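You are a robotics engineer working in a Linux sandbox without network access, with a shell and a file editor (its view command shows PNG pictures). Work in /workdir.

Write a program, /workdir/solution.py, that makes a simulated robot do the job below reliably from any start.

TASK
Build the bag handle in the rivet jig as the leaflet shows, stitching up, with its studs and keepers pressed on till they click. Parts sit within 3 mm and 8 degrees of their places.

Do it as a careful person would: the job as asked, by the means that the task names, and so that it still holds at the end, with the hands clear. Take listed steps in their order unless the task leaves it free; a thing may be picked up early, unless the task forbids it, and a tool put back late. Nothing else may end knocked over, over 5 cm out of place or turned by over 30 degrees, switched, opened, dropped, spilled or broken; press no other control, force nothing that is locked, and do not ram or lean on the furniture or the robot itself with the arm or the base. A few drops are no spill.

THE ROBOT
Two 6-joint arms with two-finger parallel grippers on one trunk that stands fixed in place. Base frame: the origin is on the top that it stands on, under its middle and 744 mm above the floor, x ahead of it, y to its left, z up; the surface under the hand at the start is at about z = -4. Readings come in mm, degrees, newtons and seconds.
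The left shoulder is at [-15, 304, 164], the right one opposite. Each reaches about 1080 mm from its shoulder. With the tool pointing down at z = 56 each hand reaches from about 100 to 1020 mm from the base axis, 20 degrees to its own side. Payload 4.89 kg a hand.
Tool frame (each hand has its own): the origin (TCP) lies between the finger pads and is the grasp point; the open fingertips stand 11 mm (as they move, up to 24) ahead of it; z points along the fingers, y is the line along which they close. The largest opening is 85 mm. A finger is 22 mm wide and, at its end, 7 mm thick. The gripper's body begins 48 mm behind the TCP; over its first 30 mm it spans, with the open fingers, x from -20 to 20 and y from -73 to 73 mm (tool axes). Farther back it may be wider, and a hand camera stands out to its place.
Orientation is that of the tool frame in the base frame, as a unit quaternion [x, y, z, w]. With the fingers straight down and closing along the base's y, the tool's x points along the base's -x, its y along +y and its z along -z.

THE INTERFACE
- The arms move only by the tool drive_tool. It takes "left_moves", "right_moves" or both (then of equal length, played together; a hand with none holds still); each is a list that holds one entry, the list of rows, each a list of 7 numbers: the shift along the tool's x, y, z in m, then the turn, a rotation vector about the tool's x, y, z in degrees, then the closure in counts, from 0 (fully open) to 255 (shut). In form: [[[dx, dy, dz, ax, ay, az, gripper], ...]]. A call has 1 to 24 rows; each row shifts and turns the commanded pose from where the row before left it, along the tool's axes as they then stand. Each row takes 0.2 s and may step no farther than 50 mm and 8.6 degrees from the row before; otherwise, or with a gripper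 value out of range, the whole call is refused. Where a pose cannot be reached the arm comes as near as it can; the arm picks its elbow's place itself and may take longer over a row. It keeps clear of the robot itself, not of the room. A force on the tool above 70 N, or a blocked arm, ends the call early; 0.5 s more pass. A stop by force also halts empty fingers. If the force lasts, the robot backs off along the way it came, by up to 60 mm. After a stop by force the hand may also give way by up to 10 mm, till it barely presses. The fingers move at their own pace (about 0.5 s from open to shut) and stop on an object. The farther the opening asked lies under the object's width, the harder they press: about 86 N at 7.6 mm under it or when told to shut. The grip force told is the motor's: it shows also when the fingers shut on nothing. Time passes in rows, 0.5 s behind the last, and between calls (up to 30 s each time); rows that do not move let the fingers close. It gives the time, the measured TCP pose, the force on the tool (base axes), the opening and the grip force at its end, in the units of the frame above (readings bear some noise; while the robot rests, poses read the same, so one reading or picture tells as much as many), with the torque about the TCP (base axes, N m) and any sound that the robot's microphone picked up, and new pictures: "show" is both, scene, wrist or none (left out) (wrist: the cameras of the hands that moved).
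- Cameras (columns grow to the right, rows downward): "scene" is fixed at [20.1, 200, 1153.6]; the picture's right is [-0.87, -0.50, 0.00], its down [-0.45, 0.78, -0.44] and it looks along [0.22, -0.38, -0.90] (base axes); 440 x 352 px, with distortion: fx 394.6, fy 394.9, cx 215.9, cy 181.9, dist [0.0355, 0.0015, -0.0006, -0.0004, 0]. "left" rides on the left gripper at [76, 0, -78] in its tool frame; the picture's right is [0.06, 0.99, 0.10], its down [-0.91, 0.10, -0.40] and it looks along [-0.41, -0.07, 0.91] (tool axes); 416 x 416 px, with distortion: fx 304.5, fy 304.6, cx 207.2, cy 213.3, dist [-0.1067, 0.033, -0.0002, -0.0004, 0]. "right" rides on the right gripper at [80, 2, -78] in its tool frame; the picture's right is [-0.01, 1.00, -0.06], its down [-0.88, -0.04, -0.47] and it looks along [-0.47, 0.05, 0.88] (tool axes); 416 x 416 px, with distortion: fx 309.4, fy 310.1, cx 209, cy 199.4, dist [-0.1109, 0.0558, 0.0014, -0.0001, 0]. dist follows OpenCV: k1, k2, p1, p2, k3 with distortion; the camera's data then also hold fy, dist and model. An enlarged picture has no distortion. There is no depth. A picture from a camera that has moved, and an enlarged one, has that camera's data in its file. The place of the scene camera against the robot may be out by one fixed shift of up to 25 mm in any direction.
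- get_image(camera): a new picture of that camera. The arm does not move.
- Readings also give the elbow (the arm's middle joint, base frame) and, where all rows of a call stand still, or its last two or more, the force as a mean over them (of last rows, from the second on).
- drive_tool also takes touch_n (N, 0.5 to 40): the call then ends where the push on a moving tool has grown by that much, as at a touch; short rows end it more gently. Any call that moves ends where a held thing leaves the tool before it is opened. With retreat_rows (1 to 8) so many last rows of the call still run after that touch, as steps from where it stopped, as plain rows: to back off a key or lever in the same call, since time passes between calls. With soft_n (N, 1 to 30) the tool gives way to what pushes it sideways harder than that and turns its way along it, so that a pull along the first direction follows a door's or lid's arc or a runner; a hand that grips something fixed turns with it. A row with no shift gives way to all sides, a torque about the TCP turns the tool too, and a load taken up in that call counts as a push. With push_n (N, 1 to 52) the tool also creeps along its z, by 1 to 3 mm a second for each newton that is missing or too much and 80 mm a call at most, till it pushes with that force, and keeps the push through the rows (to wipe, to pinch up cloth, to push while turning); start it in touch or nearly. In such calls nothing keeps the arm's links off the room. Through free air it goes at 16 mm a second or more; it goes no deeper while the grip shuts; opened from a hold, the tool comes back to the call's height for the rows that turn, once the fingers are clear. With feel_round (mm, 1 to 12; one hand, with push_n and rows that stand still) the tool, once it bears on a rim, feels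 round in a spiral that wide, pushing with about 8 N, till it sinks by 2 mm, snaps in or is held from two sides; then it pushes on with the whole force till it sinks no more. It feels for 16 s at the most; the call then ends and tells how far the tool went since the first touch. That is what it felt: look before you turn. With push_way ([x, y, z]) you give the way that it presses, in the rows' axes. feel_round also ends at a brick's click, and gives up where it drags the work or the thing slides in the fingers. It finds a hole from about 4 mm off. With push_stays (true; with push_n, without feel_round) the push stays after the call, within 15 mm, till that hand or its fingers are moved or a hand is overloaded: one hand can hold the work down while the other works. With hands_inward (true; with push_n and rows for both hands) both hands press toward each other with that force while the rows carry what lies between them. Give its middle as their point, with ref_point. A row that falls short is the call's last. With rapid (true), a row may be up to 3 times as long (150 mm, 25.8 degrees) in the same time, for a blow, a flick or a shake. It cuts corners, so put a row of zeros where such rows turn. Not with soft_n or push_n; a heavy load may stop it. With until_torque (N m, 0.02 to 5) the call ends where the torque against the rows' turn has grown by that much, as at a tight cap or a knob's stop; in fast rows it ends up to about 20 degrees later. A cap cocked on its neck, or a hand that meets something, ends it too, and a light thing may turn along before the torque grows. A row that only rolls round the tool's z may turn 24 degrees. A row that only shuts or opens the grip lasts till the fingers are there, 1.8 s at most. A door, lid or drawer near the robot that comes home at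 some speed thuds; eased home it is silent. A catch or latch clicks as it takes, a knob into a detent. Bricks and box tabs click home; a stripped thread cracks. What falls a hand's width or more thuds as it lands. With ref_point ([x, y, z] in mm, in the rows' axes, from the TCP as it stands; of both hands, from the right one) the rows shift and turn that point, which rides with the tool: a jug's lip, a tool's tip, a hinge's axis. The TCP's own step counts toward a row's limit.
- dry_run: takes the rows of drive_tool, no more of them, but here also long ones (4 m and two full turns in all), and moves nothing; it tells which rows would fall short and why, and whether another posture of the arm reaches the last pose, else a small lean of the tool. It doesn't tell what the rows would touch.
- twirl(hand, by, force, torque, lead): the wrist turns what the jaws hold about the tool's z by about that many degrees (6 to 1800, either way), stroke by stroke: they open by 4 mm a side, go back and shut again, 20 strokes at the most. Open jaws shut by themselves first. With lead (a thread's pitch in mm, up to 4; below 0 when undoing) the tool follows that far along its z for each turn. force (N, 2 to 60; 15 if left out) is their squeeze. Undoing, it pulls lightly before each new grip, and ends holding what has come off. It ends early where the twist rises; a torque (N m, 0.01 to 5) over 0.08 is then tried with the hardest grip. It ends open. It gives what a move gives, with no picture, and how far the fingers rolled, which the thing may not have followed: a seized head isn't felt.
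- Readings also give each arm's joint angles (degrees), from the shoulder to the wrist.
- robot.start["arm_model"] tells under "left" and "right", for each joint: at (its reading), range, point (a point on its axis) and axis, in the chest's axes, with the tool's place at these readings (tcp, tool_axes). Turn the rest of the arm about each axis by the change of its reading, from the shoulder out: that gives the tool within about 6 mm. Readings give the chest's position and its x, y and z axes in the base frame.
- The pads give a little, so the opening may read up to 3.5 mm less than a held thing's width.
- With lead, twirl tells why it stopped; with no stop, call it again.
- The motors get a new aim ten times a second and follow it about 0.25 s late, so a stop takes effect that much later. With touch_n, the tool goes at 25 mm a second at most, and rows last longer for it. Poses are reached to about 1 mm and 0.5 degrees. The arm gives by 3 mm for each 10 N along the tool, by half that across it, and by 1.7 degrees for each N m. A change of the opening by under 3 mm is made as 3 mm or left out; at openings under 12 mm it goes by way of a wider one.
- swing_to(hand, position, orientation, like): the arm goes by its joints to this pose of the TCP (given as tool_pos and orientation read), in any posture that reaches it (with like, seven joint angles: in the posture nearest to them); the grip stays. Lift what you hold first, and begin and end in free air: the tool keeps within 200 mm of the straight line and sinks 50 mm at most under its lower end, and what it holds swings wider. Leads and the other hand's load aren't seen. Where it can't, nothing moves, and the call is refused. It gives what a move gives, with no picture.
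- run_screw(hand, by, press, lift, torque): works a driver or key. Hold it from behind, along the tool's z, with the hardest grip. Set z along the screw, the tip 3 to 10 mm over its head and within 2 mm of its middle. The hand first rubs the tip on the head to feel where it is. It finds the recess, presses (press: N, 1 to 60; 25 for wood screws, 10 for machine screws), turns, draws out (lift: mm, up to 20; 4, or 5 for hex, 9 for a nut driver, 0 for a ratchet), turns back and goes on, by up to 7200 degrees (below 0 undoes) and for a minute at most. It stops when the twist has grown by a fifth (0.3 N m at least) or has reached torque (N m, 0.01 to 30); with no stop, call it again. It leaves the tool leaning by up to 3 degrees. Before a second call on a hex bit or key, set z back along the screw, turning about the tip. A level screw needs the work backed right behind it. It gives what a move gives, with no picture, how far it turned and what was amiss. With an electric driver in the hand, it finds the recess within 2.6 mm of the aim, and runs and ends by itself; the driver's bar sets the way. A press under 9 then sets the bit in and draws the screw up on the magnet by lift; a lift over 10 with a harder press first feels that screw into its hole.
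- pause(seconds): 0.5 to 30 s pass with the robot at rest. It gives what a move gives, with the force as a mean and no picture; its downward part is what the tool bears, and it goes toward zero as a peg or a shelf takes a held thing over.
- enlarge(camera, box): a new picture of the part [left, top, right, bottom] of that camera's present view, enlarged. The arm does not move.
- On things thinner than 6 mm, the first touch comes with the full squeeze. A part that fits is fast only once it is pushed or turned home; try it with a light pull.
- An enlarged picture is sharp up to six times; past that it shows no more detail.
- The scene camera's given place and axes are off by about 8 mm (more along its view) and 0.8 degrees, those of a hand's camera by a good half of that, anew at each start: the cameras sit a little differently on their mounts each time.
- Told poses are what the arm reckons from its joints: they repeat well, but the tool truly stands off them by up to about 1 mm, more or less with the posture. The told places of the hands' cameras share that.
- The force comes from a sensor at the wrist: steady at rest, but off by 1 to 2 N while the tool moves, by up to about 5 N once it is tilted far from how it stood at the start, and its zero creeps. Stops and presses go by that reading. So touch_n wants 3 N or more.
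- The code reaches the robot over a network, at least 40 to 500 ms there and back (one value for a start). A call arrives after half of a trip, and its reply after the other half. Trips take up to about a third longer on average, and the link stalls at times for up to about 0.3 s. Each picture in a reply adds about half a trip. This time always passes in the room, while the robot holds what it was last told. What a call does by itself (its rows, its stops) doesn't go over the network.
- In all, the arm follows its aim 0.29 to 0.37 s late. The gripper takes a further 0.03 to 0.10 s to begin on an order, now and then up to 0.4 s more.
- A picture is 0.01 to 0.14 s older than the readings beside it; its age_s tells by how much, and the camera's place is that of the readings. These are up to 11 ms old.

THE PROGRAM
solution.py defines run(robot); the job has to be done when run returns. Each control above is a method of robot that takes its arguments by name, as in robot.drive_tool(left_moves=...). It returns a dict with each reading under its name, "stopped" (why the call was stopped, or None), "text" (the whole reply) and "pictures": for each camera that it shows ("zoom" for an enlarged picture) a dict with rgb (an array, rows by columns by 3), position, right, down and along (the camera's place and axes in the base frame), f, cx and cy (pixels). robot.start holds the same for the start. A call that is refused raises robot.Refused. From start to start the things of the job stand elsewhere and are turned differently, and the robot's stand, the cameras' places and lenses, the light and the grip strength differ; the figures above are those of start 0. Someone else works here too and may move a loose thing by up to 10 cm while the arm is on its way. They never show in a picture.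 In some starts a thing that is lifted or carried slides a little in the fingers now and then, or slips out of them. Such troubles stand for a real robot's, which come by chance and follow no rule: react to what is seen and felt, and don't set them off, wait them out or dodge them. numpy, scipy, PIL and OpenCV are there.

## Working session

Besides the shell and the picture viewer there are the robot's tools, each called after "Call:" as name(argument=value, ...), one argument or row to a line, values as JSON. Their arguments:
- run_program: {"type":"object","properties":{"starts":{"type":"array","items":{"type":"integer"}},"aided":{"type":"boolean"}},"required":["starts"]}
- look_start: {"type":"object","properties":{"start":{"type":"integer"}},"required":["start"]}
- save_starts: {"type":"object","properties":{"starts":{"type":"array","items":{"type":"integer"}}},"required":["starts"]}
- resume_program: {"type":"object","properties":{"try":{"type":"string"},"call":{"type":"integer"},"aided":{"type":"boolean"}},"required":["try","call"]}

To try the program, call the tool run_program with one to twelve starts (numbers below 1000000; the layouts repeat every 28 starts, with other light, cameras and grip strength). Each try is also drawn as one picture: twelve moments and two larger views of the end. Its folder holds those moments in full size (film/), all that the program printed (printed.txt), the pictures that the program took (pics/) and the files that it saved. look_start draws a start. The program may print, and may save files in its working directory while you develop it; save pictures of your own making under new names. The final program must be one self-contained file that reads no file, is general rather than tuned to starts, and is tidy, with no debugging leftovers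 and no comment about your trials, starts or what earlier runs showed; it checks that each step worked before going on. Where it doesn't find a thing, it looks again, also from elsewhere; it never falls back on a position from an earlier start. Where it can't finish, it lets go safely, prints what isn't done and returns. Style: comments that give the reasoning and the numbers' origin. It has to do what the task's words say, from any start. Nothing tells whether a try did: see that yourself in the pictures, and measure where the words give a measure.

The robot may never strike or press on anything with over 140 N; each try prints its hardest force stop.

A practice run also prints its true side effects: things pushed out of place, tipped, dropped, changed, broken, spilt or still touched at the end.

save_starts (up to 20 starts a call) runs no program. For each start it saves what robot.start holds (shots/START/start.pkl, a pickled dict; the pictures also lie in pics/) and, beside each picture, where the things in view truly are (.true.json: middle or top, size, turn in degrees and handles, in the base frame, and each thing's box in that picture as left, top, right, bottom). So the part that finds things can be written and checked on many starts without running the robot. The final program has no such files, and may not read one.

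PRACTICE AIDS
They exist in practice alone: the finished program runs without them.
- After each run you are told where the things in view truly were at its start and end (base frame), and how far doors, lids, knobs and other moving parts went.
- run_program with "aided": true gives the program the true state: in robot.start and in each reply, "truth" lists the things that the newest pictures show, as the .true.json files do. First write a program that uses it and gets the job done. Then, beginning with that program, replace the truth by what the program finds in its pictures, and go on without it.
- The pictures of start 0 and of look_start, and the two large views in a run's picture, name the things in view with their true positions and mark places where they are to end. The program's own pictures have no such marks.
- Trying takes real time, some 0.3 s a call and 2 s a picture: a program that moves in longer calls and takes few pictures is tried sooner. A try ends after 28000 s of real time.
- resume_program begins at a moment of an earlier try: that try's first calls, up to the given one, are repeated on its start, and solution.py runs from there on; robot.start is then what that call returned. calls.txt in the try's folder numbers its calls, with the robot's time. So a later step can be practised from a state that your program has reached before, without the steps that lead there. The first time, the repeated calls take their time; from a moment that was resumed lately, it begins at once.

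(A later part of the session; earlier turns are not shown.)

```bash
cd /workdir && ls && ls runs | tail -12 && wc -l src/* && cat src/50_hand.py
```

```text
__pycache__
dev
out
pics
runs
shots
solution.py
src
src_v1
src_v2
start0
047_start223
047_start224
047_start225
047_start226
048_start220
048_start227
048_start228
048_start229
048_start230
048_start231
048_start232
048_start233
    81 src/10_head.py
    29 src/15_debug.py
    89 src/20_kin.py
   124 src/30_pic.py
    86 src/40_leaflet.py
   151 src/42_jig.py
   137 src/44_parts.py
   132 src/46_spot.py
   141 src/48_fit.py
   319 src/50_hand.py
   165 src/60_cell.py
   229 src/70_find.py
   395 src/80_take.py
   244 src/90_build.py
    24 src/95_run.py
  2346 total
# ---------------------------------------------------------------------------------------------
# Moving a hand
# ---------------------------------------------------------------------------------------------
WIDE_OPEN = 85.0
HOLDING, FIRM = 4.0, 11.0  # grip forces: free fingers read under 2 N, a sound grip over 11 N
ROW_SHIFT, ROW_TURN, ROWS_PER_CALL = 45.0, 8.0, 24  # a little under the interface's limits
ROOMY = 36.0  # from this clearance of the ball model on, the robot never refuses a pose
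TIGHT = 8.0  # and below this one a pose is not even asked for
OVER_LEAFLET = 335.0  # TCP height that clears the leaflet (at most 290 mm tall) wherever it is
# Where an idle arm waits (swing, reach, wrist height): folded over its foot or, to let the other
# hand at a part beside that foot, drawn up slim with its shoulder turned away.
RESTS = [(25, 300, OVER_LEAFLET + TOOL_LENGTH),
         *((swing, 200, 860) for swing in (0, 60, -60, 100, -100, 140, -140))]


@functools.lru_cache
def gripper_balls(opening):
    """The gripper's body (first seven balls), fingers, cable plug and camera, in the tool frame."""
    half, tip = opening / 2, fingertip(opening)
    finger = np.array([[0, half + 4, tip - 12, 12], [0, half + 10, tip - 40, 16],
                       [0, 38 + half / 3, -55, 22]])
    return np.vstack([rods(((0, 0, -250), (0, 0, -85), 40, 7)), finger, finger * (1, -1, 1, 1),
                      [[-35, 0, -88, 20], [80, 0, -85, 24]]])


class Hand:
    """One arm with its gripper and camera."""

    def __init__(self, robot, name):
        self.robot, self.name, self.sign = robot, name, 1 if name == "left" else -1
        self.other = None
        self.jig = None
        self.hold(None)
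        self.snapped = False  # whether the microphone has heard a part snap on
        self.camera_error = np.zeros(6)
        self.grey = None  # the colour in which its camera shows the jig's steel bar
        self.asked_opening = WIDE_OPEN
        self.slack = 0.0  # how much farther than usual its jaws have to close for a sound grip
        self.read(robot.start)
        self.obstacles = []  # convex bodies, each as the equations of its faces
        self.blocked = []  # places at which the hand has met something unforeseen
        self.visited = []  # the poses from which it has set out since it last rested
        self.lens = robot.start["pictures"][name]
        first = Picture(self, self.lens)
        self.camera_place = self.R.T @ (first.told_place - self.p)
        self.camera_axes = self.R.T @ first.told_axes
        self.rests = [Posture(self.sign, [*rest, 0, 90, 0]) for rest in RESTS]
        for rest in self.rests:
            rest.body = self.body(rest)

    def call(self, control, **arguments):
        reply = getattr(self.robot, control)(**arguments)
        TRUTH[0] = reply.get("truth")
        self.snapped |= "snap" in (reply.get("heard") or "")
        return reply

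    def read(self, reply):
        self.reply = reply
        self.p = np.array(reply[self.name + "_tool_pos"], float)
        self.R = Rotation.from_quat(reply[self.name + "_orientation"]).as_matrix()
        self.force = np.array(reply[self.name + "_contact_force"], float)
        self.opening, self.grip_force = reply[self.name + "_width"], reply[self.name + "_grip_force"]
        self.gripping = self.grip_force > HOLDING and self.opening > 2
        self.now = self.posture(self.p, self.R)
        self.now.body = self.body(self.now)

    def hold(self, part):
        """Note what the fingers hold, as a part in the tool frame."""
        self.held, self.load = part, part.balls() if part else np.zeros((0, 4))

    # -- clearance

    def fence(self, obstacles):
        """Keep off these bodies from now on, and give up the rests to which they bar the way."""
        self.obstacles = obstacles
        self.rests[2:] = [rest for rest in self.rests[2:] if all(
            self.clearance(posture, None) >= ROOMY
            for posture in self.leg(self.rests[1].numbers, rest.numbers))]

    def balls(self, posture, opening=None):
        """Balls round the wrist, gripper, camera and load."""
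        tool = np.vstack([gripper_balls(round(opening or self.opening)), self.load])
        tool[:, :3] = tool[:, :3] @ posture.R.T + posture.p
        return np.vstack([tool, posture.outer])

    def posture(self, p, R):
        return Posture.of(self.sign, p, R)

    def body(self, posture, opening=None):
        return np.vstack([posture.inner, posture.middle, self.balls(posture, opening)])

    def clearance(self, posture, other, opening=None):
        """Least distance from itself, the obstacles and the other arm (in a posture, if given)."""
        if not posture.valid or any(np.linalg.norm(posture.p - p) < 40 for p in self.blocked):
            return -np.inf
        hand = self.balls(posture, opening)
        arm = np.vstack([hand, posture.middle])
        # The mast and the obstacles are drawn generously, so they need less room.
        gaps = [gap(hand, posture.inner), gap(hand[7:-9], posture.middle), gap(arm, MAST) + 20]
        for faces in self.obstacles:
            outside = (arm[:, :3] @ faces[:, :3].T + faces[:, 3]).max(1)
            gaps.append((outside - arm[:, 3]).min() + 10)
        if other:
            gaps.append(gap(np.vstack([arm, posture.inner]), other.body))
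        return min(gaps)

    def at_ease(self, posture, other):
        return self.clearance(posture, other) > ROOMY and self.lowest(posture) > TRAVEL_FLOOR

    # -- paths

    def leg(self, start, end):
        """Postures from one set of numbers to another, some 25 mm or 7 degrees apart."""
        change = end - start
        arc = np.radians(change[0]) * np.hypot(max(start[1], end[1]), WRIST_SIDE)
        count = int(max(np.linalg.norm([arc, *change[1:3]]) / 25, np.abs(change[3:]).sum() / 7)) + 1
        return (Posture(self.sign, start + change * (i + 1) / count) for i in range(count))

    def route(self, p, R):
        """Poses that lead to (p, R) through free air, or None: direct, lifted or drawn in."""
        start, end, other = self.now, self.posture(p, R), self.other.now
        if self.clearance(end, other) < TIGHT:
            return None
        need = min(ROOMY, max(self.clearance(start, other), 0), self.clearance(end, other)) - 3
        floor = min(TRAVEL_FLOOR, self.lowest(start), self.lowest(end)) - 3
        a, b = start.numbers, end.numbers
        top = max(a[2], b[2]) + 20

        def via(numbers, height, reach=None, swing=None):
            return np.r_[swing or numbers[0], reach or numbers[1], height, numbers[3:]]

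        def detours():
            yield []
            yield [via((a + b) / 2, top + 20)]
            yield [via(a, top), via(b, top)]
            for height, reach in [*itertools.product((top, 450, 620), (380, 300, 480)), (800, 200)]:
                yield [via((a + b) / 2, height, reach)]
                for swing in (None, (a[0] + b[0]) / 2, -25):  # where the wrist does its turning
                    yield [via(a, height, reach, swing), via(b, height, reach, swing)]
                yield [via(a, height), via(a, height, reach), via(b, height, reach), via(b, height)]

        for detour in detours():
            stops, path = [a, *detour, b], []
            for posture in itertools.chain(*map(self.leg, stops, stops[1:])):
                leaving_limit = not (start.valid or posture.valid) and len(path) < 4
                if self.lowest(posture) < floor \
                        or self.clearance(posture, other) < need and not leaving_limit:
                    break
                path.append((posture.p, posture.R))
            else:
                return path
        return None

    def lowest(self, posture):
        balls = self.balls(posture)
        return (balls[:, 2] - balls[:, 3]).min()

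    def rows(self, poses, shift=ROW_SHIFT, swing=ROW_TURN):
        """The interface's rows from the present pose through the given ones."""
        rows, p, R = [], self.p, self.R
        for index, (next_p, next_R) in enumerate(poses):
            if index + 1 < len(poses) and np.linalg.norm(poses[index + 1][0] - p) < shift \
                    and angle_between(R, poses[index + 1][1]) < swing:
                continue
            spin = Rotation.from_matrix(R.T @ next_R).as_rotvec(degrees=True)
            count = int(max(np.linalg.norm(next_p - p) / shift, np.linalg.norm(spin) / swing)) + 1
            for _ in range(count):
                rows.append((np.r_[R.T @ (next_p - p) / 1000, spin] / count).tolist())
                R = R @ Rotation.from_rotvec(spin / count, degrees=True).as_matrix()
            p = next_p
        return rows

    def feasible(self, poses, last=()):
        """Whether the robot itself agrees to the poses (thinned to fit one call) and `last`."""
        picks = np.unique(np.linspace(0, len(poses) - 1, 20 - len(last)).round().astype(int))
        rows, p, R = [], self.p, self.R
        for next_p, next_R in [poses[i] for i in picks] + list(last):
            spin = Rotation.from_matrix(R.T @ next_R).as_rotvec(degrees=True)
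            rows.append([*map(float, np.r_[R.T @ (next_p - p) / 1000, spin]), 128.0])
            p, R = next_p, next_R
        try:
            verdict = self.call("dry_run", **{self.name + "_moves": [rows]})["text"]
        except self.robot.Refused:  # a way too long to be checked
            return False
        if "fall short" in verdict: note("  dry", len(rows), verdict[:150].replace("\n", " "))
        return "fall short" not in verdict

    # -- moves

    def drive(self, poses, shift=ROW_SHIFT, opening=None, rest=0, **options):
        """Go through the poses, then stand for `rest` rows. Returns why it stopped, or None."""
        if opening is not None:
            self.asked_opening = opening
        counts = float(np.clip(255 * (1 - self.asked_opening / WIDE_OPEN), 0, 255))
        rows = [row + [counts] for row in self.rows(poses, shift) + [[0.0] * 6] * rest]
        for first in range(0, len(rows), ROWS_PER_CALL):
            moves = {self.name + "_moves": [rows[first:first + ROWS_PER_CALL]]}
            self.read(self.call("drive_tool", **moves, **options))
            odd(self, moves, options)
            if self.held and not self.gripping:
                lost = self.held.moved(self.p, self.R)
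                self.hold(None)
                raise Mishap(lost, "slipped out of the fingers")
            if self.reply["stopped"]:
                break
        return self.reply["stopped"]

    def travel(self, p, R, opening=None, then=()):
        """Go to a pose through free air, if there is a way and the poses `then` can follow."""
        path = self.route(p, R)
        if path is None or not self.feasible(path, then):
            note("  no way", self.name, p, "route" if path is None else "dry run")
            return False
        path.insert(0, (self.p, self.R))
        self.visited.append(path[0])
        # A load goes at half speed, as one would carry a small loose thing.
        stopped = self.drive(path[1:], ROW_SHIFT / (1.8 if self.held else 1), opening, rest=1)
        if stopped or np.linalg.norm(self.p - p) > 8: note("travel off", self.name, stopped, self.p - p)
        if stopped:  # back along the way that is known to be free
            reached = np.argmin([np.linalg.norm(self.p - place) for place, _ in path])
            met = self.p
            self.drive(path[reached::-1], rest=1)
            if np.linalg.norm(self.p - met) > 60:
                self.blocked.append(met)
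        return not stopped and np.linalg.norm(self.p - p) < 15

    def go_to_any(self, poses, room=ROOMY, opening=None):
        """Go to the first of the poses that has the room and a way to it."""
        return any(self.clearance(self.posture(p, R), self.other.now, opening) >= room
                   and self.travel(p, R, opening) for p, R in poses)

    def go_to_rest(self, rest):
        there = (np.linalg.norm(self.p - rest.p) < 20 and angle_between(self.R, rest.R) < 10
                 or gap(rest.body, self.other.now.body) >= ROOMY and self.travel(rest.p, rest.R))
        if there:
            self.visited = []
        return there

    def withdraw(self):
        """Go to the first rest; out of a cramped corner, by the way that led into it."""
        return self.go_to_rest(self.rests[0]) or any(
            self.travel(p + max(TRAVEL_FLOOR - self.lowest(self.posture(p, R)), 0) * UP, R)
            and self.go_to_rest(self.rests[0]) for p, R in self.visited[:-6:-1])

    def park(self, rest=None):
        """Go to a rest. If the arms are in each other's way, they withdraw in turn."""
        rest = rest or self.rests[0]
        return rest is self.now or self.go_to_rest(rest) or any(
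            hand.withdraw() and self.go_to_rest(rest) for hand in (self.other, self, self.other))

    def trouble(self, poses, opening=None):
        """How awkward the poses are (0: not at all), and where the other arm had best be."""
        postures = [self.posture(p, R) for p, R in poses]
        own = min(self.clearance(posture, None, opening) for posture in postures)
        if own < TIGHT:
            return np.inf, None
        body, options = np.vstack([self.body(posture, opening) for posture in postures]), []
        for bother, rest in zip([0, 5, *range(12, 30)], [self.other.now, *self.other.rests]):
            room = min(own, gap(body, rest.body))
            options.append((bother + 2 * max(ROOMY + 4 - room, 0) if room >= TIGHT else np.inf, rest))
            if room >= min(own, ROOMY + 4):
                break
        cost, rest = min(options, key=lambda option: option[0])
        # Keep the wrist's last joint near its middle, and spare it needless turning.
        roll, present = postures[0].numbers[5], self.now.numbers[5]
        return cost + abs(roll - present) / 40 + abs(roll) / 60 + max(abs(roll) - 150, 0), rest

    def squeeze(self, opening):
        """Move only the fingers."""
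        self.drive([], opening=opening, rest=1)

    def clasp(self, width):
        """Grip with about 20 N: a harder grip would squeeze a thin post out of the fingertips."""
        while True:
            self.squeeze(width - min(3, 0.35 * width) - self.slack)
            if self.grip_force > FIRM or self.opening < self.asked_opening + 1.5 or self.slack > 1.5:
                return
            self.slack += 0.4
            self.squeeze(self.opening + 4)  # the jaws make no move of less than 3 mm

    def press(self, force, rows, **options):
        """Bear straight down, however the hand leans."""
        self.drive([], rest=rows, push_n=force, push_way=(-UP @ self.R).tolist(), **options)

    def rise(self, height, pace=ROW_SHIFT):
        return self.drive([(self.p + height * UP, self.R)], shift=pace)

    def back_off(self, distance, pace):
        """Draw the fingers back along their own length."""
        return self.drive([(self.p - distance * self.R[:, 2], self.R)], shift=pace)

    # -- camera

    def preview(self, p=None, R=None):
        """The geometry of the picture that the camera would take from a pose."""
        p, R = self.p if p is None else p, self.R if R is None else R
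        right, down, along = (R @ self.camera_axes).T
        picture = Picture(self, dict(self.lens, position=p + R @ self.camera_place,
                                     right=right, down=down, along=along))
        picture.tool_p, picture.tool_R = p, R
        return picture

    def snap(self):
        return Picture(self, self.call("get_image", camera=self.name)["pictures"][self.name])

    def zoom(self, points):
        """An enlarged picture of the square round the points, six times at the most."""
        pixels, size = self.preview().project(points), self.lens["rgb"].shape[0]
        low, high = pixels.min(0).clip(0, size), pixels.max(0).clip(0, size)
        side = int(np.clip((high - low).max(), size / 6, size))
        left, top = map(int, ((low + high - side) / 2).clip(0, size - side))
        reply = self.call("enlarge", camera=self.name, box=[left, top, left + side, top + side])
        return Picture(self, reply["pictures"]["zoom"])

    def camera_at(self, place, R):
        """The TCP position that brings the camera to a place."""
        return np.asarray(place, float) - R @ self.camera_place
```

```bash
cd /workdir && cat src/80_take.py
```

```text
# ---------------------------------------------------------------------------------------------
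# Picking up and setting down
# ---------------------------------------------------------------------------------------------
Grasp = collections.namedtuple("Grasp", "hand grip yaw tilt roll")
APPROACH = 55.0  # the hand waits this far back from a grasp while it looks at the part
RELEASE = 8.0  # the fingers open by this much to let go
SEEN, CLEARLY_SEEN = 0.53, 0.72  # a true fit finds 0.6 to 1 of its edges, a false one about 0.3
DEPTH_DOUBT = 0.12  # depth hardly shows, so a cocked or raised fit has to be this much better
STEEP = 16  # a stud or post that was taken with more lean than this is gripped anew


def grasp_pose(part, grasp, stock):
    """A grasp's tool pose, the opening on the way there, and how far both pads pass its point."""
    grip, level = grasp.grip, turn("z", part.yaw) if part.lie else part.R
    R, width = aim(grasp.yaw, grasp.tilt, grasp.roll), grip.width * part.scale
    lying = part.seen_from(part.p, level)
    point = lying.at(grip.point)
    room = point[2] - lying.foot() - grip.z * part.scale
    # Tilted pads (22 mm wide) have to hold it nearer their low corner to reach 3 mm past the point.
    sin, cos = abs(R[2, 0]) + 1e-6, -R[2, 2]
    aside = np.clip(grip.shown + np.sign(grasp.tilt) * max(11 - (room - 3 * cos) / sin, 0), -7.5, 7.5)
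    past = (room - 11 * sin - aside * R[2, 0]) / cos
    p = part.p + level @ (point - aside * R[:, 0] + (past - fingertip(width)) * R[:, 2])
    bite, R = room - width / 2 * abs(R[2, 1]), level @ R
    opening = 2 * np.abs((part.at(np.vstack(part.kind.bodies)) - p) @ R[:, 1]).max() + grip.spare
    # On the handle the fingers must stop at the layer below, or they would lift it too. Elsewhere
    # they have to bear on the ground a little, or they would ride up on the leather's thin edge.
    ground = stock.ground([part.at(grip.point)])[0] - stock.jig.table
    sunk = grasp.hand.jig.table + ground - min(lowest_tip(p, R, width), lowest_tip(p, R, opening))
    lift = max(sunk + (0.7 if not part.kind.holes else 0 if ground > 2 * PLATE_TOP else -1.2), 0)
    return p + lift * UP, R, opening, bite - max(lift, sunk)


def lowest_tip(p, R, opening):
    half = opening / 2 + 7
    return (corners((-11, 11), (-half, half), [fingertip(opening)]) @ R.T + p)[:, 2].min()


def pose_for(held, goal):
    """The tool pose that brings a held part to the goal."""
    R = goal.R @ held.R.T
    return goal.p - R @ held.p, R


def crowding(p, R, opening, neighbours):
    """0 if fingers and hand stay 5 mm off the neighbours; more, the nearer they come."""
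    near = np.c_[(neighbours[:, :3] - p) @ R, neighbours[:, 3]]
    x, y, z, radius = near.T
    # The pads as boxes of 22 by 8 by 30 mm, and the rest of the hand as balls.
    outside = np.abs([x, np.abs(y) - opening / 2 - 4, z + 15 - fingertip(opening)]).T - (11, 4, 15)
    pads = np.linalg.norm(outside.clip(0), axis=1) + outside.max(1).clip(None, 0) - radius
    room = min(pads.min(), gap(np.delete(gripper_balls(round(opening)), (7, 10), 0), near))
    return 6 * max(5 - room, 0) + 30 * max(-room, 0)


def grasps(part, stock, failed):
    """Yields ways to take the part, the easiest first, each with where the other arm should be."""
    per_degree = 3 if part.kind.holes > 1 else 1  # a strip could pivot in a corner grip
    # Leaning sideways sets the pads askew: that is for a part which lies right beside an arm.
    rolls = [0] if part.kind.round and not part.lie else [0, 8, -8, 14, -14]
    leans = sorted((per_degree * abs(tilt) + 4 * abs(roll), tilt, roll)
                   for tilt in range(-40, 41, 8) for roll in rolls)
    found, neighbours = [], stock.neighbours(part)
    for effort, tilt, roll in leans:
        while found and found[0][0] < effort:
            yield found.pop(0)[1:]
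        for hand, grip in itertools.product(stock.place.hands, part.kind.lies[part.lie]):
            for yaw in () if grip.tilt and effort else grip.yaws:
                grasp = Grasp(hand, grip, yaw, grip.tilt + tilt, roll)
                p, R, opening, bite = grasp_pose(part, grasp, stock)
                cost, rest = hand.trouble([(p, R), (p - APPROACH * R[:, 2], R)], opening)
                if cost < np.inf:
                    cost += effort + grip.bother + crowding(p, R, opening, neighbours)
                    cost += 60 * max(1.5 - bite, 0)
                    cost += 50 * sum(apart(p, old_p) < 25 and angle_between(R, old_R) < 15
                                     for old_p, old_R in failed)
                    found.append((cost, grasp, rest))
        found.sort(key=lambda option: option[0])
    yield from (option[1:] for option in found)


def righting_trouble(hand, part, stock):
    grip = part.kind.lies[part.lie][0]
    return hand.trouble([grasp_pose(part, Grasp(hand, grip, 0, grip.tilt, 0), stock)[:2]])[0]


def fit_as_expected(view, part):
    """The fit of a part that lies the way it was sighted, some millimetres from that place."""
    strip = part.kind.holes > 1
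    turns = range(-3, 4) if strip else [0] if part.kind.round and not part.lie else range(-15, 16, 3)
    level = turn("z", part.yaw)
    seed = view.search([part.turned(turn("z", angle) @ part.R) for angle in turns],
                       level.T[:2], (45, 6) if strip else (9, 9))[0]
    return view.refine(seed, level, (9, 9, 3 if part.kind.holes else 0.3, 0.05, 0.05,
                                     9 if len(turns) > 1 else 0.05))


def fit_as_stray(view, part, levels):
    """The best fits of a part that may have been moved or have fallen, and lie on any face."""
    kind = part.kind
    if kind.holes > 1:
        ways = itertools.product(range(-4, 5, 2), range(-12, 13, 4))
    elif kind.holes:
        ways = itertools.product(range(0, 360, 9), (-20, -10, 0, 10, 20))
    else:
        ways = [(yaw, lie) for lie in kind.lies for yaw in (
            range(0, 360, 15) if lie % 180 else [0] if kind.round else range(-90, 90, 12))]
    poses = [part.turned(turn("z", part.yaw + yaw) @ turn("y", lie)) for yaw, lie in ways]
    seeds = view.search([pose.moved((level - pose.foot()) * UP) for pose in poses for level in levels],
                        turn("z", part.yaw).T[:2], (45 if kind.holes > 1 else 20, 20))
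    if not kind.holes:  # give each face its chance
        seeds = [seed for lie in kind.lies
                 for seed in [seed for seed in seeds if seed.lie == lie][:32 // len(kind.lies)]]

    def fitted(seed):
        rolled = 8 if seed.name == "stud" and seed.lie else 1
        doubt, fit = (9, 9, 3, 3, 4, 9) if kind.holes else (9, 9, 0.6, 1, rolled, 9), seed
        for _ in range(4):  # the seeds are coarse, and each round moves them by a millimetre or so
            fit = view.refine(fit, turn("z", seed.yaw), doubt, prior=seed)
        return fit

    return map(fitted, seeds[:12 if kind.holes else 32])


def inspect(hand, part, stock, stray):
    """The part as a close-up of its sighting shows it."""
    def judged(fit):
        fit.trust -= stock.oddness(fit)
        # The steel jig's bar, pockets and guides have much the same outlines as the parts.
        if fit.kind.holes:
            coloured = (dyed(view.picture, fit, fit.name)
                        or fit.name == "black" and dyed(view.picture, fit, "flesh"))
        else:
            coloured = fit.name == "stud" or not hand.jig.covers(fit.p) or view.brassy(fit)
        if not (coloured and (fit.kind.holes > 1 or view.picture.shows(fit.middle(), 15))):
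            fit.trust = 0.0
        # A stud's sides mirror the table and may not show. The surer signs are the rims of its
        # base, which make up a third of its edges, or else the glint on its dome.
        if fit.name == "stud" and view.facing(fit) < -SHOWS_RIMS:
            fit.trust += fit.trust - 2 / 3
        elif fit.name == "stud":
            fit.trust += 0.1 * (not fit.lie) - 0.2 * (not view.glinting(fit))
        return fit

    def merit(fit):
        """Among so many poses one is bound to fit a little better than the expected by chance."""
        return (fit.trust + 0.06 * (fit is found) + 0.15 * (not (stray or fit.lie))
                - DEPTH_DOUBT * (fit.lie == COCKED))

    view = Edges(keep("hover", hand.zoom(part.box(22 if stray else 14)), part=(part.name, part.p, part.R, part.scale), stray=stray, built=[(b.name, b.p, b.R, b.scale) for b in stock.built.values()]), part)
    found = judged(fit_as_expected(view, part))
    first = found.trust
    if stray or found.trust < CLEARLY_SEEN:
        found = max(found, *map(judged, fit_as_stray(view, part, stock.levels(part))), key=merit)
    if part.kind.holes > 1:  # a strip also fits fairly well one hole farther on
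        found = max(found, *(judged(fit_as_expected(view, found.moved(shift * found.R[:, 0])))
                             for shift in (-80, 80)), key=merit)
    if part.name == "stud" and view.glinting(found):  # however it lies, it is there
        found.trust += 0.15
    LOG[-1]["fit"] = (found.name, found.p, found.R, found.scale, found.trust)
    note("inspect", len(LOG) - 1, part.name, found.p, found.p - part.p, "yaw", wrap(found.yaw - part.yaw), "slant", found.slant, "trust", first, found.trust, "stray" * stray)
    return found


def look_in_hand(hand):
    """Update the pose of the held part, which may have slid in the pads. Returns the picture."""
    part = hand.held.moved(hand.p, hand.R)
    view = Edges(keep("held", hand.zoom(part.box(8)), part=(part.name, part.p, part.R, part.scale)), part)
    askew = 0.3 + 40 * abs(hand.held.R[1, 2])  # the pads may have pulled it square
    found = view.refine(part, hand.R, (1, 1, 0.5, askew, 1.5 if part.kind.holes else 0.4, 0.5))
    first = found.trust
    if found.trust < CLEARLY_SEEN:
        pivot = hand.p + (fingertip(hand.opening) - 3) * hand.R[:, 2]
        swung = [part.seen_from(pivot, hand.R).moved(pivot, hand.R @ turn("y", angle))
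                 for angle in range(-15, 16, 3)]
        slid = [view.refine(seed, hand.R, (3, 1, 1.5, askew, 5, 0.5), prior=part)
                for seed in view.search(swung, hand.R.T[::2], (7, 3))[:5]]
        found = max(found, *slid, key=lambda fit: fit.trust + 0.08 * (fit is found))
    LOG[-1]["fit"] = (found.name, found.p, found.R, found.scale, found.trust)
    found = found.seen_from(hand.p, hand.R)
    note("held", len(LOG) - 1, found.p, found.p - hand.held.p, Rotation.from_matrix(found.R @ hand.held.R.T).as_rotvec(degrees=True), "trust", first, found.trust, "w", hand.opening)
    if found.trust > SEEN:
        hand.hold(found)
    return view.picture


def let_go(hand):
    hand.hold(None)
    hand.squeeze(hand.opening + RELEASE)
    hand.back_off(24, pace=7)


def drag_from_jig(hand, part, point):
    """Slide a part away from the jig, under the shut fingertips. Returns it as it should lie."""
    across = heading(hand.jig.yaw + 90)
    shift, R = 25 * np.sign((point - hand.jig.middle) @ across) * across, aim(bearing(-hand.R[:, 0]))
    hand.back_off(15, pace=7)
    hand.drive([(point + shift / 6 + (fingertip(0) + 40) * UP, R)], 5, 0, rest=3)
    if hand.drive([(hand.p - 46 * UP, R)], 2, touch_n=4) and hand.p[2] - fingertip(0) < point[2] + 12:
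        hand.drive([(hand.p + shift, R)], 3, push_n=5)
    note("DRAG", hand.p - point, hand.force)
    return part.moved(shift)


class Picker:
    """Takes loose parts from the table, and puts them back."""

    def __init__(self, place, stock):
        self.place, self.stock = place, stock
        self.hand = place.left  # the hand that last went for a part
        self.vacated = []  # parts as they lay before they were taken: these places are free
        self.failed = []  # tool poses at which a grasp did not yield a part ready to be fitted

    def hover(self, part, goals):
        """Bring a hand over the part, for a grasp that also suits one of the goals, or return None."""
        for grasp, rest in itertools.islice(grasps(part, self.stock, self.failed), 80):
            hand, (p, R, opening, _) = grasp.hand, grasp_pose(part, grasp, self.stock)
            suits = self.regrips(part, grasp) or any(
                hand.trouble([pose_for(part.seen_from(p, R), goal)])[0] < 40 for goal in goals)
            # At 34 mm the camera sees past the fingers.
            if suits and hand.other.park(rest) \
                    and hand.travel(p - APPROACH * R[:, 2], R, max(opening, 34), then=[(p, R)]):
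                note("hover", part.name, round(part.trust, 2), part.p, hand.name, grasp.grip.point[0], grasp.grip.width, grasp.grip.shown, tuple(map(int, grasp[2:])), "t", hand.reply["t"])
                self.hand = hand
                return grasp
        note("no grasp", part.name, part.p)
        return None

    def regrips(self, part, grasp):
        """Whether a part taken like this is first set down where there is room to take it better."""
        askew = abs(grasp.tilt) > STEEP or grasp.roll
        return not grasp.grip.final or askew and not part.kind.holes and any(
            apart(free.p, part.p) > 60 and not free.kind.holes for free in self.vacated)

    def examine(self, sighting, goals):
        """The sighted part, seen from close by, and a grasp for it; None for what there is not."""
        part, stray = sighting, sighting in self.stock.strays
        for _ in range(4):  # a part that lies otherwise than sighted needs another grasp
            grasp = self.hover(part, goals) or self.hand.park() and self.hover(part, goals)
            if not grasp:
                return part, None
            expected, part = part, inspect(grasp.hand, part, self.stock, stray)
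            if part.trust < SEEN:
                break
            if np.linalg.norm(part.p - expected.p) < 15 and angle_between(part.R, expected.R) < 20 \
                    and grasp.hand.feasible([grasp_pose(part, grasp, self.stock)[:2]]):
                return part, grasp
            stray |= bool(part.lie)
        return None, None

    def find(self, name, goals):
        """A part of this kind and a grasp, with that hand right over it."""
        out_of_reach = []
        for _ in range(25):
            sighting = self.stock.best(name)
            part, grasp = self.examine(sighting, goals)
            if grasp:
                self.stock.sightings += out_of_reach  # they may yet suit another seat
                return part, grasp
            if part:
                out_of_reach.append(sighting)
                continue
            if sighting.trust < 1:  # it was not merely expected there: something looks like it
                self.stock.refuted.append(sighting)
            if sighting.trust > 0.6 and sighting not in self.stock.strays:
                self.stock.look_round(sighting)  # someone may have moved it
        raise Failed(f"no {KINDS[name].title} was found within reach")

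    def grip(self, part, grasp):
        """Close on the part and lift it."""
        hand, width = grasp.hand, grasp.grip.width * part.scale
        p, R, opening, _ = grasp_pose(part, grasp, self.stock)
        self.failed.append((p, R))
        touched = (hand.drive([(p - 18 * R[:, 2], R)], 5, opening, rest=1, touch_n=8)
                   or hand.drive([(p, R)], 5, touch_n=6))
        if touched: note("  bumped", hand.p - p, hand.force)
        # A touch near the end is the ground under the part; a tab's height is known least well.
        if np.linalg.norm(hand.p - p) > (7 if part.name == "tab" else 3.8):
            hemmed_in = part.kind.holes > 1 or sum(apart(p, old) < 20 for old, _ in self.failed) > 2
            if hemmed_in and hand.jig.covers(p, 35) and part.foot() < hand.jig.middle[2] - 4:
                part = drag_from_jig(hand, part, part.at(grasp.grip.point))
            elif touched:
                self.stock.note_bump(hand, part)
            raise Mishap(part, "could not be got between the fingers")
        hand.clasp(width)
        held = part.seen_from(hand.p, hand.R)
        note("  grip", hand.p - p, "w", hand.opening - width, hand.reply[hand.name + "_grip_force"], hand.force, held.p)
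        if not hand.gripping or abs(hand.opening - width) > (1.3 if grasp.grip.final else 4):
            raise Mishap(part, "was not gripped as planned")
        if grasp.grip.final:
            self.failed.pop()
        hand.hold(held.moved((0, -held.at(grasp.grip.point)[1], 0)))  # closing centres it
        hand.rise(8, pace=4)
        hand.drive([(p + 40 * UP - 27 * R[:, 2], R)], shift=20)

    def take(self, name, goals):
        """Pick up a part of this kind, the right way up. Returns the hand that holds it."""
        for regrips in range(10):
            part, grasp = self.find(name, goals)
            self.stock.forget(part)
            self.grip(part, grasp)
            on_jig = grasp.hand.jig.covers(part.box(), 10).any()
            if not on_jig and (grasp.grip.final or not self.vacated):
                self.vacated.append(part)
            if grasp.grip.final and regrips or not self.regrips(part, grasp):
                return grasp.hand
            # Righted to within 10 degrees, a part drops onto its foot, and from less of a height.
            righted = min(grasp.tilt + part.slant - 10, RIGHTING[1])
            self.set_down(grasp.hand.held.R.T if part.kind.holes
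                          else aim(0, righted) if grasp.grip.tilt else grasp.hand.R)
        raise Failed(f"the {KINDS[name].title} could not be stood upright")

    def turn_over(self):
        """Pass the held strip to the other hand, which takes it from its other face."""
        giver, taker, dice = self.hand, self.hand.other, self.stock.dice
        over = giver.held.turned(giver.held.R @ turn("x", 180))
        grips = [grip._replace(z=-5, spare=20) for grip in over.kind.lies[0][:3]
                 if np.linalg.norm(over.at(grip.point)) > 65]
        options = []
        for _ in range(12000):  # few poses suit both arms, so many are tried, high over the table
            p = dice.uniform((150, -300, 200), (550, 300, 600))
            R = Rotation.from_quat(dice.normal(size=4)).as_matrix()
            offer, after = giver.posture(p, R), giver.posture(p - 90 * R[:, 2], R)
            if giver.at_ease(offer, None) and giver.at_ease(after, None):
                offer.body = giver.body(offer)
                grasp = Grasp(taker, grips[dice.integers(len(grips))], dice.choice(ALONG), 0, 0)
                p, R, *_ = grasp_pose(over.moved(p, R), grasp, self.stock)
                wait = taker.posture(p - 70 * R[:, 2], R)
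                if taker.at_ease(wait, offer) and taker.at_ease(taker.posture(p, R), None):
                    cost, rest = giver.trouble([(offer.p, offer.R)])
                    cost += p[2] / 20 + sum(abs(arm.numbers[4] - 90) for arm in (offer, wait)) / 5
                    options.append((cost, rest, offer, after, grasp, wait, p))
        note("turn over", len(options))
        for cost, rest, offer, after, grasp, wait, p in sorted(options, key=lambda option: option[0]):
            if cost < np.inf and taker.park(rest) \
                    and giver.travel(offer.p, offer.R, then=[(after.p, after.R)]) \
                    and taker.travel(wait.p, wait.R, 45, then=[(p, wait.R)]):
                part = over.moved(giver.p, giver.R)
                touched = taker.drive([grasp_pose(part, grasp, self.stock)[:2]], 5, rest=1, touch_n=8)
                keep("handover", taker.snap())
                if not touched:
                    taker.clasp(giver.opening)
                note("  handover", offer.numbers, wait.numbers, touched, taker.opening, taker.force, giver.force)
                if not touched and taker.gripping:
                    let_go(giver)
                    giver.back_off(50, pace=20)
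                    taker.hold(part.seen_from(taker.p, taker.R))
                    self.hand = taker
                    return
                taker.drive([(wait.p, wait.R)], 10, 45)

    def free_places(self, lean):
        """Tool poses, turned from `lean` about the vertical, that lay the held part where one lay."""
        hand, held = self.hand, self.hand.held
        neighbours, options = self.stock.neighbours(), []
        for free in self.vacated:
            if free.kind.holes == held.kind.holes:
                # Laid the other way round, a tab would be tipped off its rest by its ring.
                yaws = {0: ANY_YAW, 1: [0]}.get(held.kind.holes, ALONG)
            else:  # a tab also finds room between the rails on which a strip lay
                yaws = ACROSS if held.name == "tab" and free.kind.holes else []
            # Near the jig both hands reach it from all sides, if nothing seems to lie close by.
            room = flat_gap(free.balls(), np.vstack([neighbours, MAST[:2]]))
            drawback = apart(free.p, hand.jig.middle) / 20 + max(80 - room, 0) / 3 + 60 * (room < 5)
            for yaw in np.add(free.yaw, yaws):
                R = turn("z", yaw) @ lean
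                load = held.moved(np.zeros(3), R)
                p = at_height(free.middle() - load.middle(),
                              free.foot() - min(load.foot(), lowest_tip(0, R, hand.opening)))
                cost, rest = hand.trouble([(p, R), (p + APPROACH * UP, R)])
                cost += drawback + crowding(p, R, 45, neighbours)
                if load.slant > 45:  # it has yet to be righted, which takes room on one side
                    cost += min(100, *(righting_trouble(either, load.moved(p), self.stock)
                                       for either in self.place.hands))
                if cost < np.inf:
                    options.append((cost, rest, p, R))
        return [option[1:] for option in sorted(options, key=lambda option: option[0])[:30]]

    def set_down(self, lean):
        """Put the held part down at a free place or, if there is none, right where the hand is."""
        def arrive():
            return any(hand.other.park(rest) and hand.travel(p + APPROACH * UP, R, then=[(p, R)])
                       for rest, p, R in self.free_places(lean))

        hand, held = self.hand, self.hand.held
        if not arrive() and hand.p[2] > hand.jig.table + 150 and hand.park():
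            arrive()
        hand.drive([(at_height(hand.p, hand.jig.table + 10), hand.R)], 3, touch_n=4)
        part = held.moved(hand.p, hand.R)
        note("set down", part.name, part.p, part.slant, hand.reply["t"])
        let_go(hand)
        self.stock.expect(part)
        self.stock.focus_on(part.p, 80)
```

```bash
cd /workdir && cat src/10_head.py src/20_kin.py
```

```text
"""Build the bag handle in the rivet jig, as the leaflet shows.

The leaflet tells which long strip goes underneath. Both hand cameras are then calibrated on the
jig's empty pockets, because the holes leave less than a millimetre of play and the told camera
places are several millimetres off. Each part is spotted from afar, measured in a close-up just
before it is gripped and again in the fingers, and let down by touch. Posts and leather count as
fitted once a picture shows them in their seats, studs and keepers once they are heard to click.
A part that was moved, fell or lies the wrong way up is looked for, righted and fitted anew.

Lengths are in mm, angles in degrees and forces in newtons; poses (p, R) are in the base frame.
"""
import collections
import contextlib
import functools
import itertools
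import math

import cv2
import numpy as np
from scipy import linalg, ndimage, optimize
from scipy.spatial import ConvexHull
from scipy.spatial.distance import cdist
from scipy.spatial.transform import Rotation

UP = np.array([0.0, 0.0, 1.0])
Blob = collections.namedtuple("Blob", "middle length width yaw area whole")


class Failed(Exception):
    """A step that could not be done; the text says which."""


class Mishap(Exception):
    """Something went wrong with a part (given as last known), so its step has to begin again."""

    def __init__(self, part, what):
        super().__init__(f"the {part.kind.title} {what}")
        self.part = part


def turn(axis, degrees):
    return cv2.Rodrigues(np.eye(3)["xyz".index(axis)] * math.radians(degrees))[0]


def aim(yaw, tilt=0.0, roll=0.0):
    """Tool orientation: camera facing `yaw`, fingers down, then swung forward and sideways."""
    return turn("z", yaw) @ turn("x", roll) @ turn("y", -tilt) @ np.diag([-1.0, 1.0, -1.0])


def heading(degrees):
    return np.array([math.cos(math.radians(degrees)), math.sin(math.radians(degrees)), 0.0])


def bearing(vector):
    return math.degrees(math.atan2(vector[1], vector[0]))


def wrap(degrees, period=360.0):
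    return (degrees + period / 2) % period - period / 2


def at_height(point, z):
    return np.array([point[0], point[1], z], float)


def apart(a, b):
    """Distance seen from above."""
    return float(np.hypot(a[0] - b[0], a[1] - b[1]))


def angle_between(a, b):
    return np.degrees(Rotation.from_matrix(a.T @ b).magnitude())


def descend(cost, start, steps):
    """Downhill simplex from `start`, its first strides being `steps`."""
    simplex = np.vstack([start, start + np.diag(steps)])
    return optimize.minimize(cost, start, method="Nelder-Mead", options=dict(
        initial_simplex=simplex, xatol=0.01 * min(np.abs(steps)), fatol=np.inf, maxfev=500))


# ---------------------------------------------------------------------------------------------
# Kinematics and clearance
# ---------------------------------------------------------------------------------------------
# Link lengths as robot.start["arm_model"] gives them. The right arm mirrors the left one in y.
ARM_FOOT = np.array([60.0, 420.0, 0.0])
SHOULDER_Z, UPPER_ARM, FOREARM = 164.0, 425.0, 392.0
SHOULDER_SIDE, FOREARM_SIDE, WRIST_SIDE = 138.0, 7.0, 134.0
WRIST_LINK, TOOL_LENGTH = 100.0, 242.0
FOREARM_END = 36.0  # the forearm's shell runs on this far past the wrist's first joint
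TRAVEL_FLOOR = 58.0  # above all that lies on the table: the finished handle ends below z = 52


@functools.lru_cache
def shares(counts):
    return linalg.block_diag(*(np.linspace((1, 0), (0, 1), count) for count in counts))


def rods(*specs):
    """Rods (one end, other end, radius, count) as rows of balls, each (x, y, z, radius)."""
    ends = np.array([(*end, spec[2]) for spec in specs for end in spec[:2]], float)
    return shares(tuple(spec[3] for spec in specs)) @ ends


def gap(balls, others):
    return (cdist(balls[:, :3], others[:, :3]) - balls[:, 3:] - others[:, 3]).min()


def flat_gap(balls, others):
    """The gap as seen from above."""
    return gap(balls * (1, 1, 0, 1), others * (1, 1, 0, 1))


# The camera mast between the arms: foot, bracket and pole, measured in hand-camera pictures.
MAST = rods(((0, 0, 20), (0, 0, 50), 45, 2), ((40, 0, 100), (-80, 0, 100), 25, 5),
            ((-10, 0, 100), (-150, 0, 850), 22, 25))


class Posture:
    """An arm's elbow-up posture: swing, reach and height of its wrist, and the wrist's angles.

    Paths are straight lines in these six numbers, so they never wind a joint past its end.
    """

    def __init__(self, sign, numbers):
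        self.numbers = np.asarray(numbers, float)
        swing, reach, height, pitch, bend, roll = map(float, numbers)
        out, side = heading(swing), heading(swing - 90)
        wrist = ARM_FOOT + reach * out + WRIST_SIDE * side + height * UP
        axes = aim(swing, pitch) @ turn("x", 90 - bend)
        link = -axes[:, 0]
        mirror = np.array([1.0, sign, 1.0, 1.0])
        self.R = axes @ turn("z", -roll) * np.outer(mirror[:3], mirror[:3])
        self.p = wrist * mirror[:3] + TOOL_LENGTH * self.R[:, 2]

        hub, knuckle = ARM_FOOT + SHOULDER_Z * UP, wrist - WRIST_LINK * link
        ahead, above = (knuckle - hub) @ out, knuckle[2] - SHOULDER_Z
        span = math.hypot(ahead, above)
        lean = math.atan2(ahead, above) - math.acos(
            min((UPPER_ARM ** 2 + span ** 2 - FOREARM ** 2) / (2 * UPPER_ARM * span), 1.0))
        elbow = hub + UPPER_ARM * (out * math.sin(lean) + UP * math.cos(lean))
        cuff = knuckle - (WRIST_SIDE - FOREARM_SIDE) * side
        stump = cuff + (knuckle - WRIST_SIDE * side - elbow) * FOREARM_END / FOREARM
        # 8 mm short of the stretched arm, some degrees inside the joints' ranges, and off the table.
        self.valid = (150 < span < UPPER_ARM + FOREARM - 8 and ahead > 20 and reach > 80
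                      and abs(swing) < 165 and abs(roll) < 167 and 25 < bend < 155
                      and min(stump[2], cuff[2], height) - 38 > TRAVEL_FLOOR)
        self.inner = mirror * rods(
            (ARM_FOOT, ARM_FOOT + 20 * UP, 75, 2), (hub - 100 * UP, hub + 20 * UP, 60, 5),
            (hub + 38 * side, hub + 158 * side, 60, 5),
            (hub + SHOULDER_SIDE * side, elbow + SHOULDER_SIDE * side, 50, 14))
        self.middle = mirror * rods((elbow + 27 * side, elbow + 147 * side, 55, 4),
                                    (elbow + FOREARM_SIDE * side, stump, 38, 13))
        self.outer = mirror * rods((cuff - 28 * side, knuckle, 40, 5),
                                   (knuckle - 10 * link, wrist + 10 * link, 40, 4))

    @classmethod
    def of(cls, sign, p, R):
        mirror = np.array([1.0, sign, 1.0])
        wrist = (p - TOOL_LENGTH * R[:, 2]) * mirror - ARM_FOOT
        x, z = R[:, 0] * mirror, R[:, 2] * mirror
        reach = np.sqrt(max(wrist[:2] @ wrist[:2] - WRIST_SIDE ** 2, 0))
        swing = bearing(wrist) + bearing((reach, WRIST_SIDE))
        out, side = heading(swing), heading(swing - 90)
        pitch = np.arctan2(z @ out, -z[2])
        link = out * np.cos(pitch) + UP * np.sin(pitch)
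        roll = np.arctan2(x @ np.cross(z, link), -x @ link)
        return cls(sign, [swing, reach, wrist[2], *np.degrees([pitch, np.arccos(z @ side), roll])])
```

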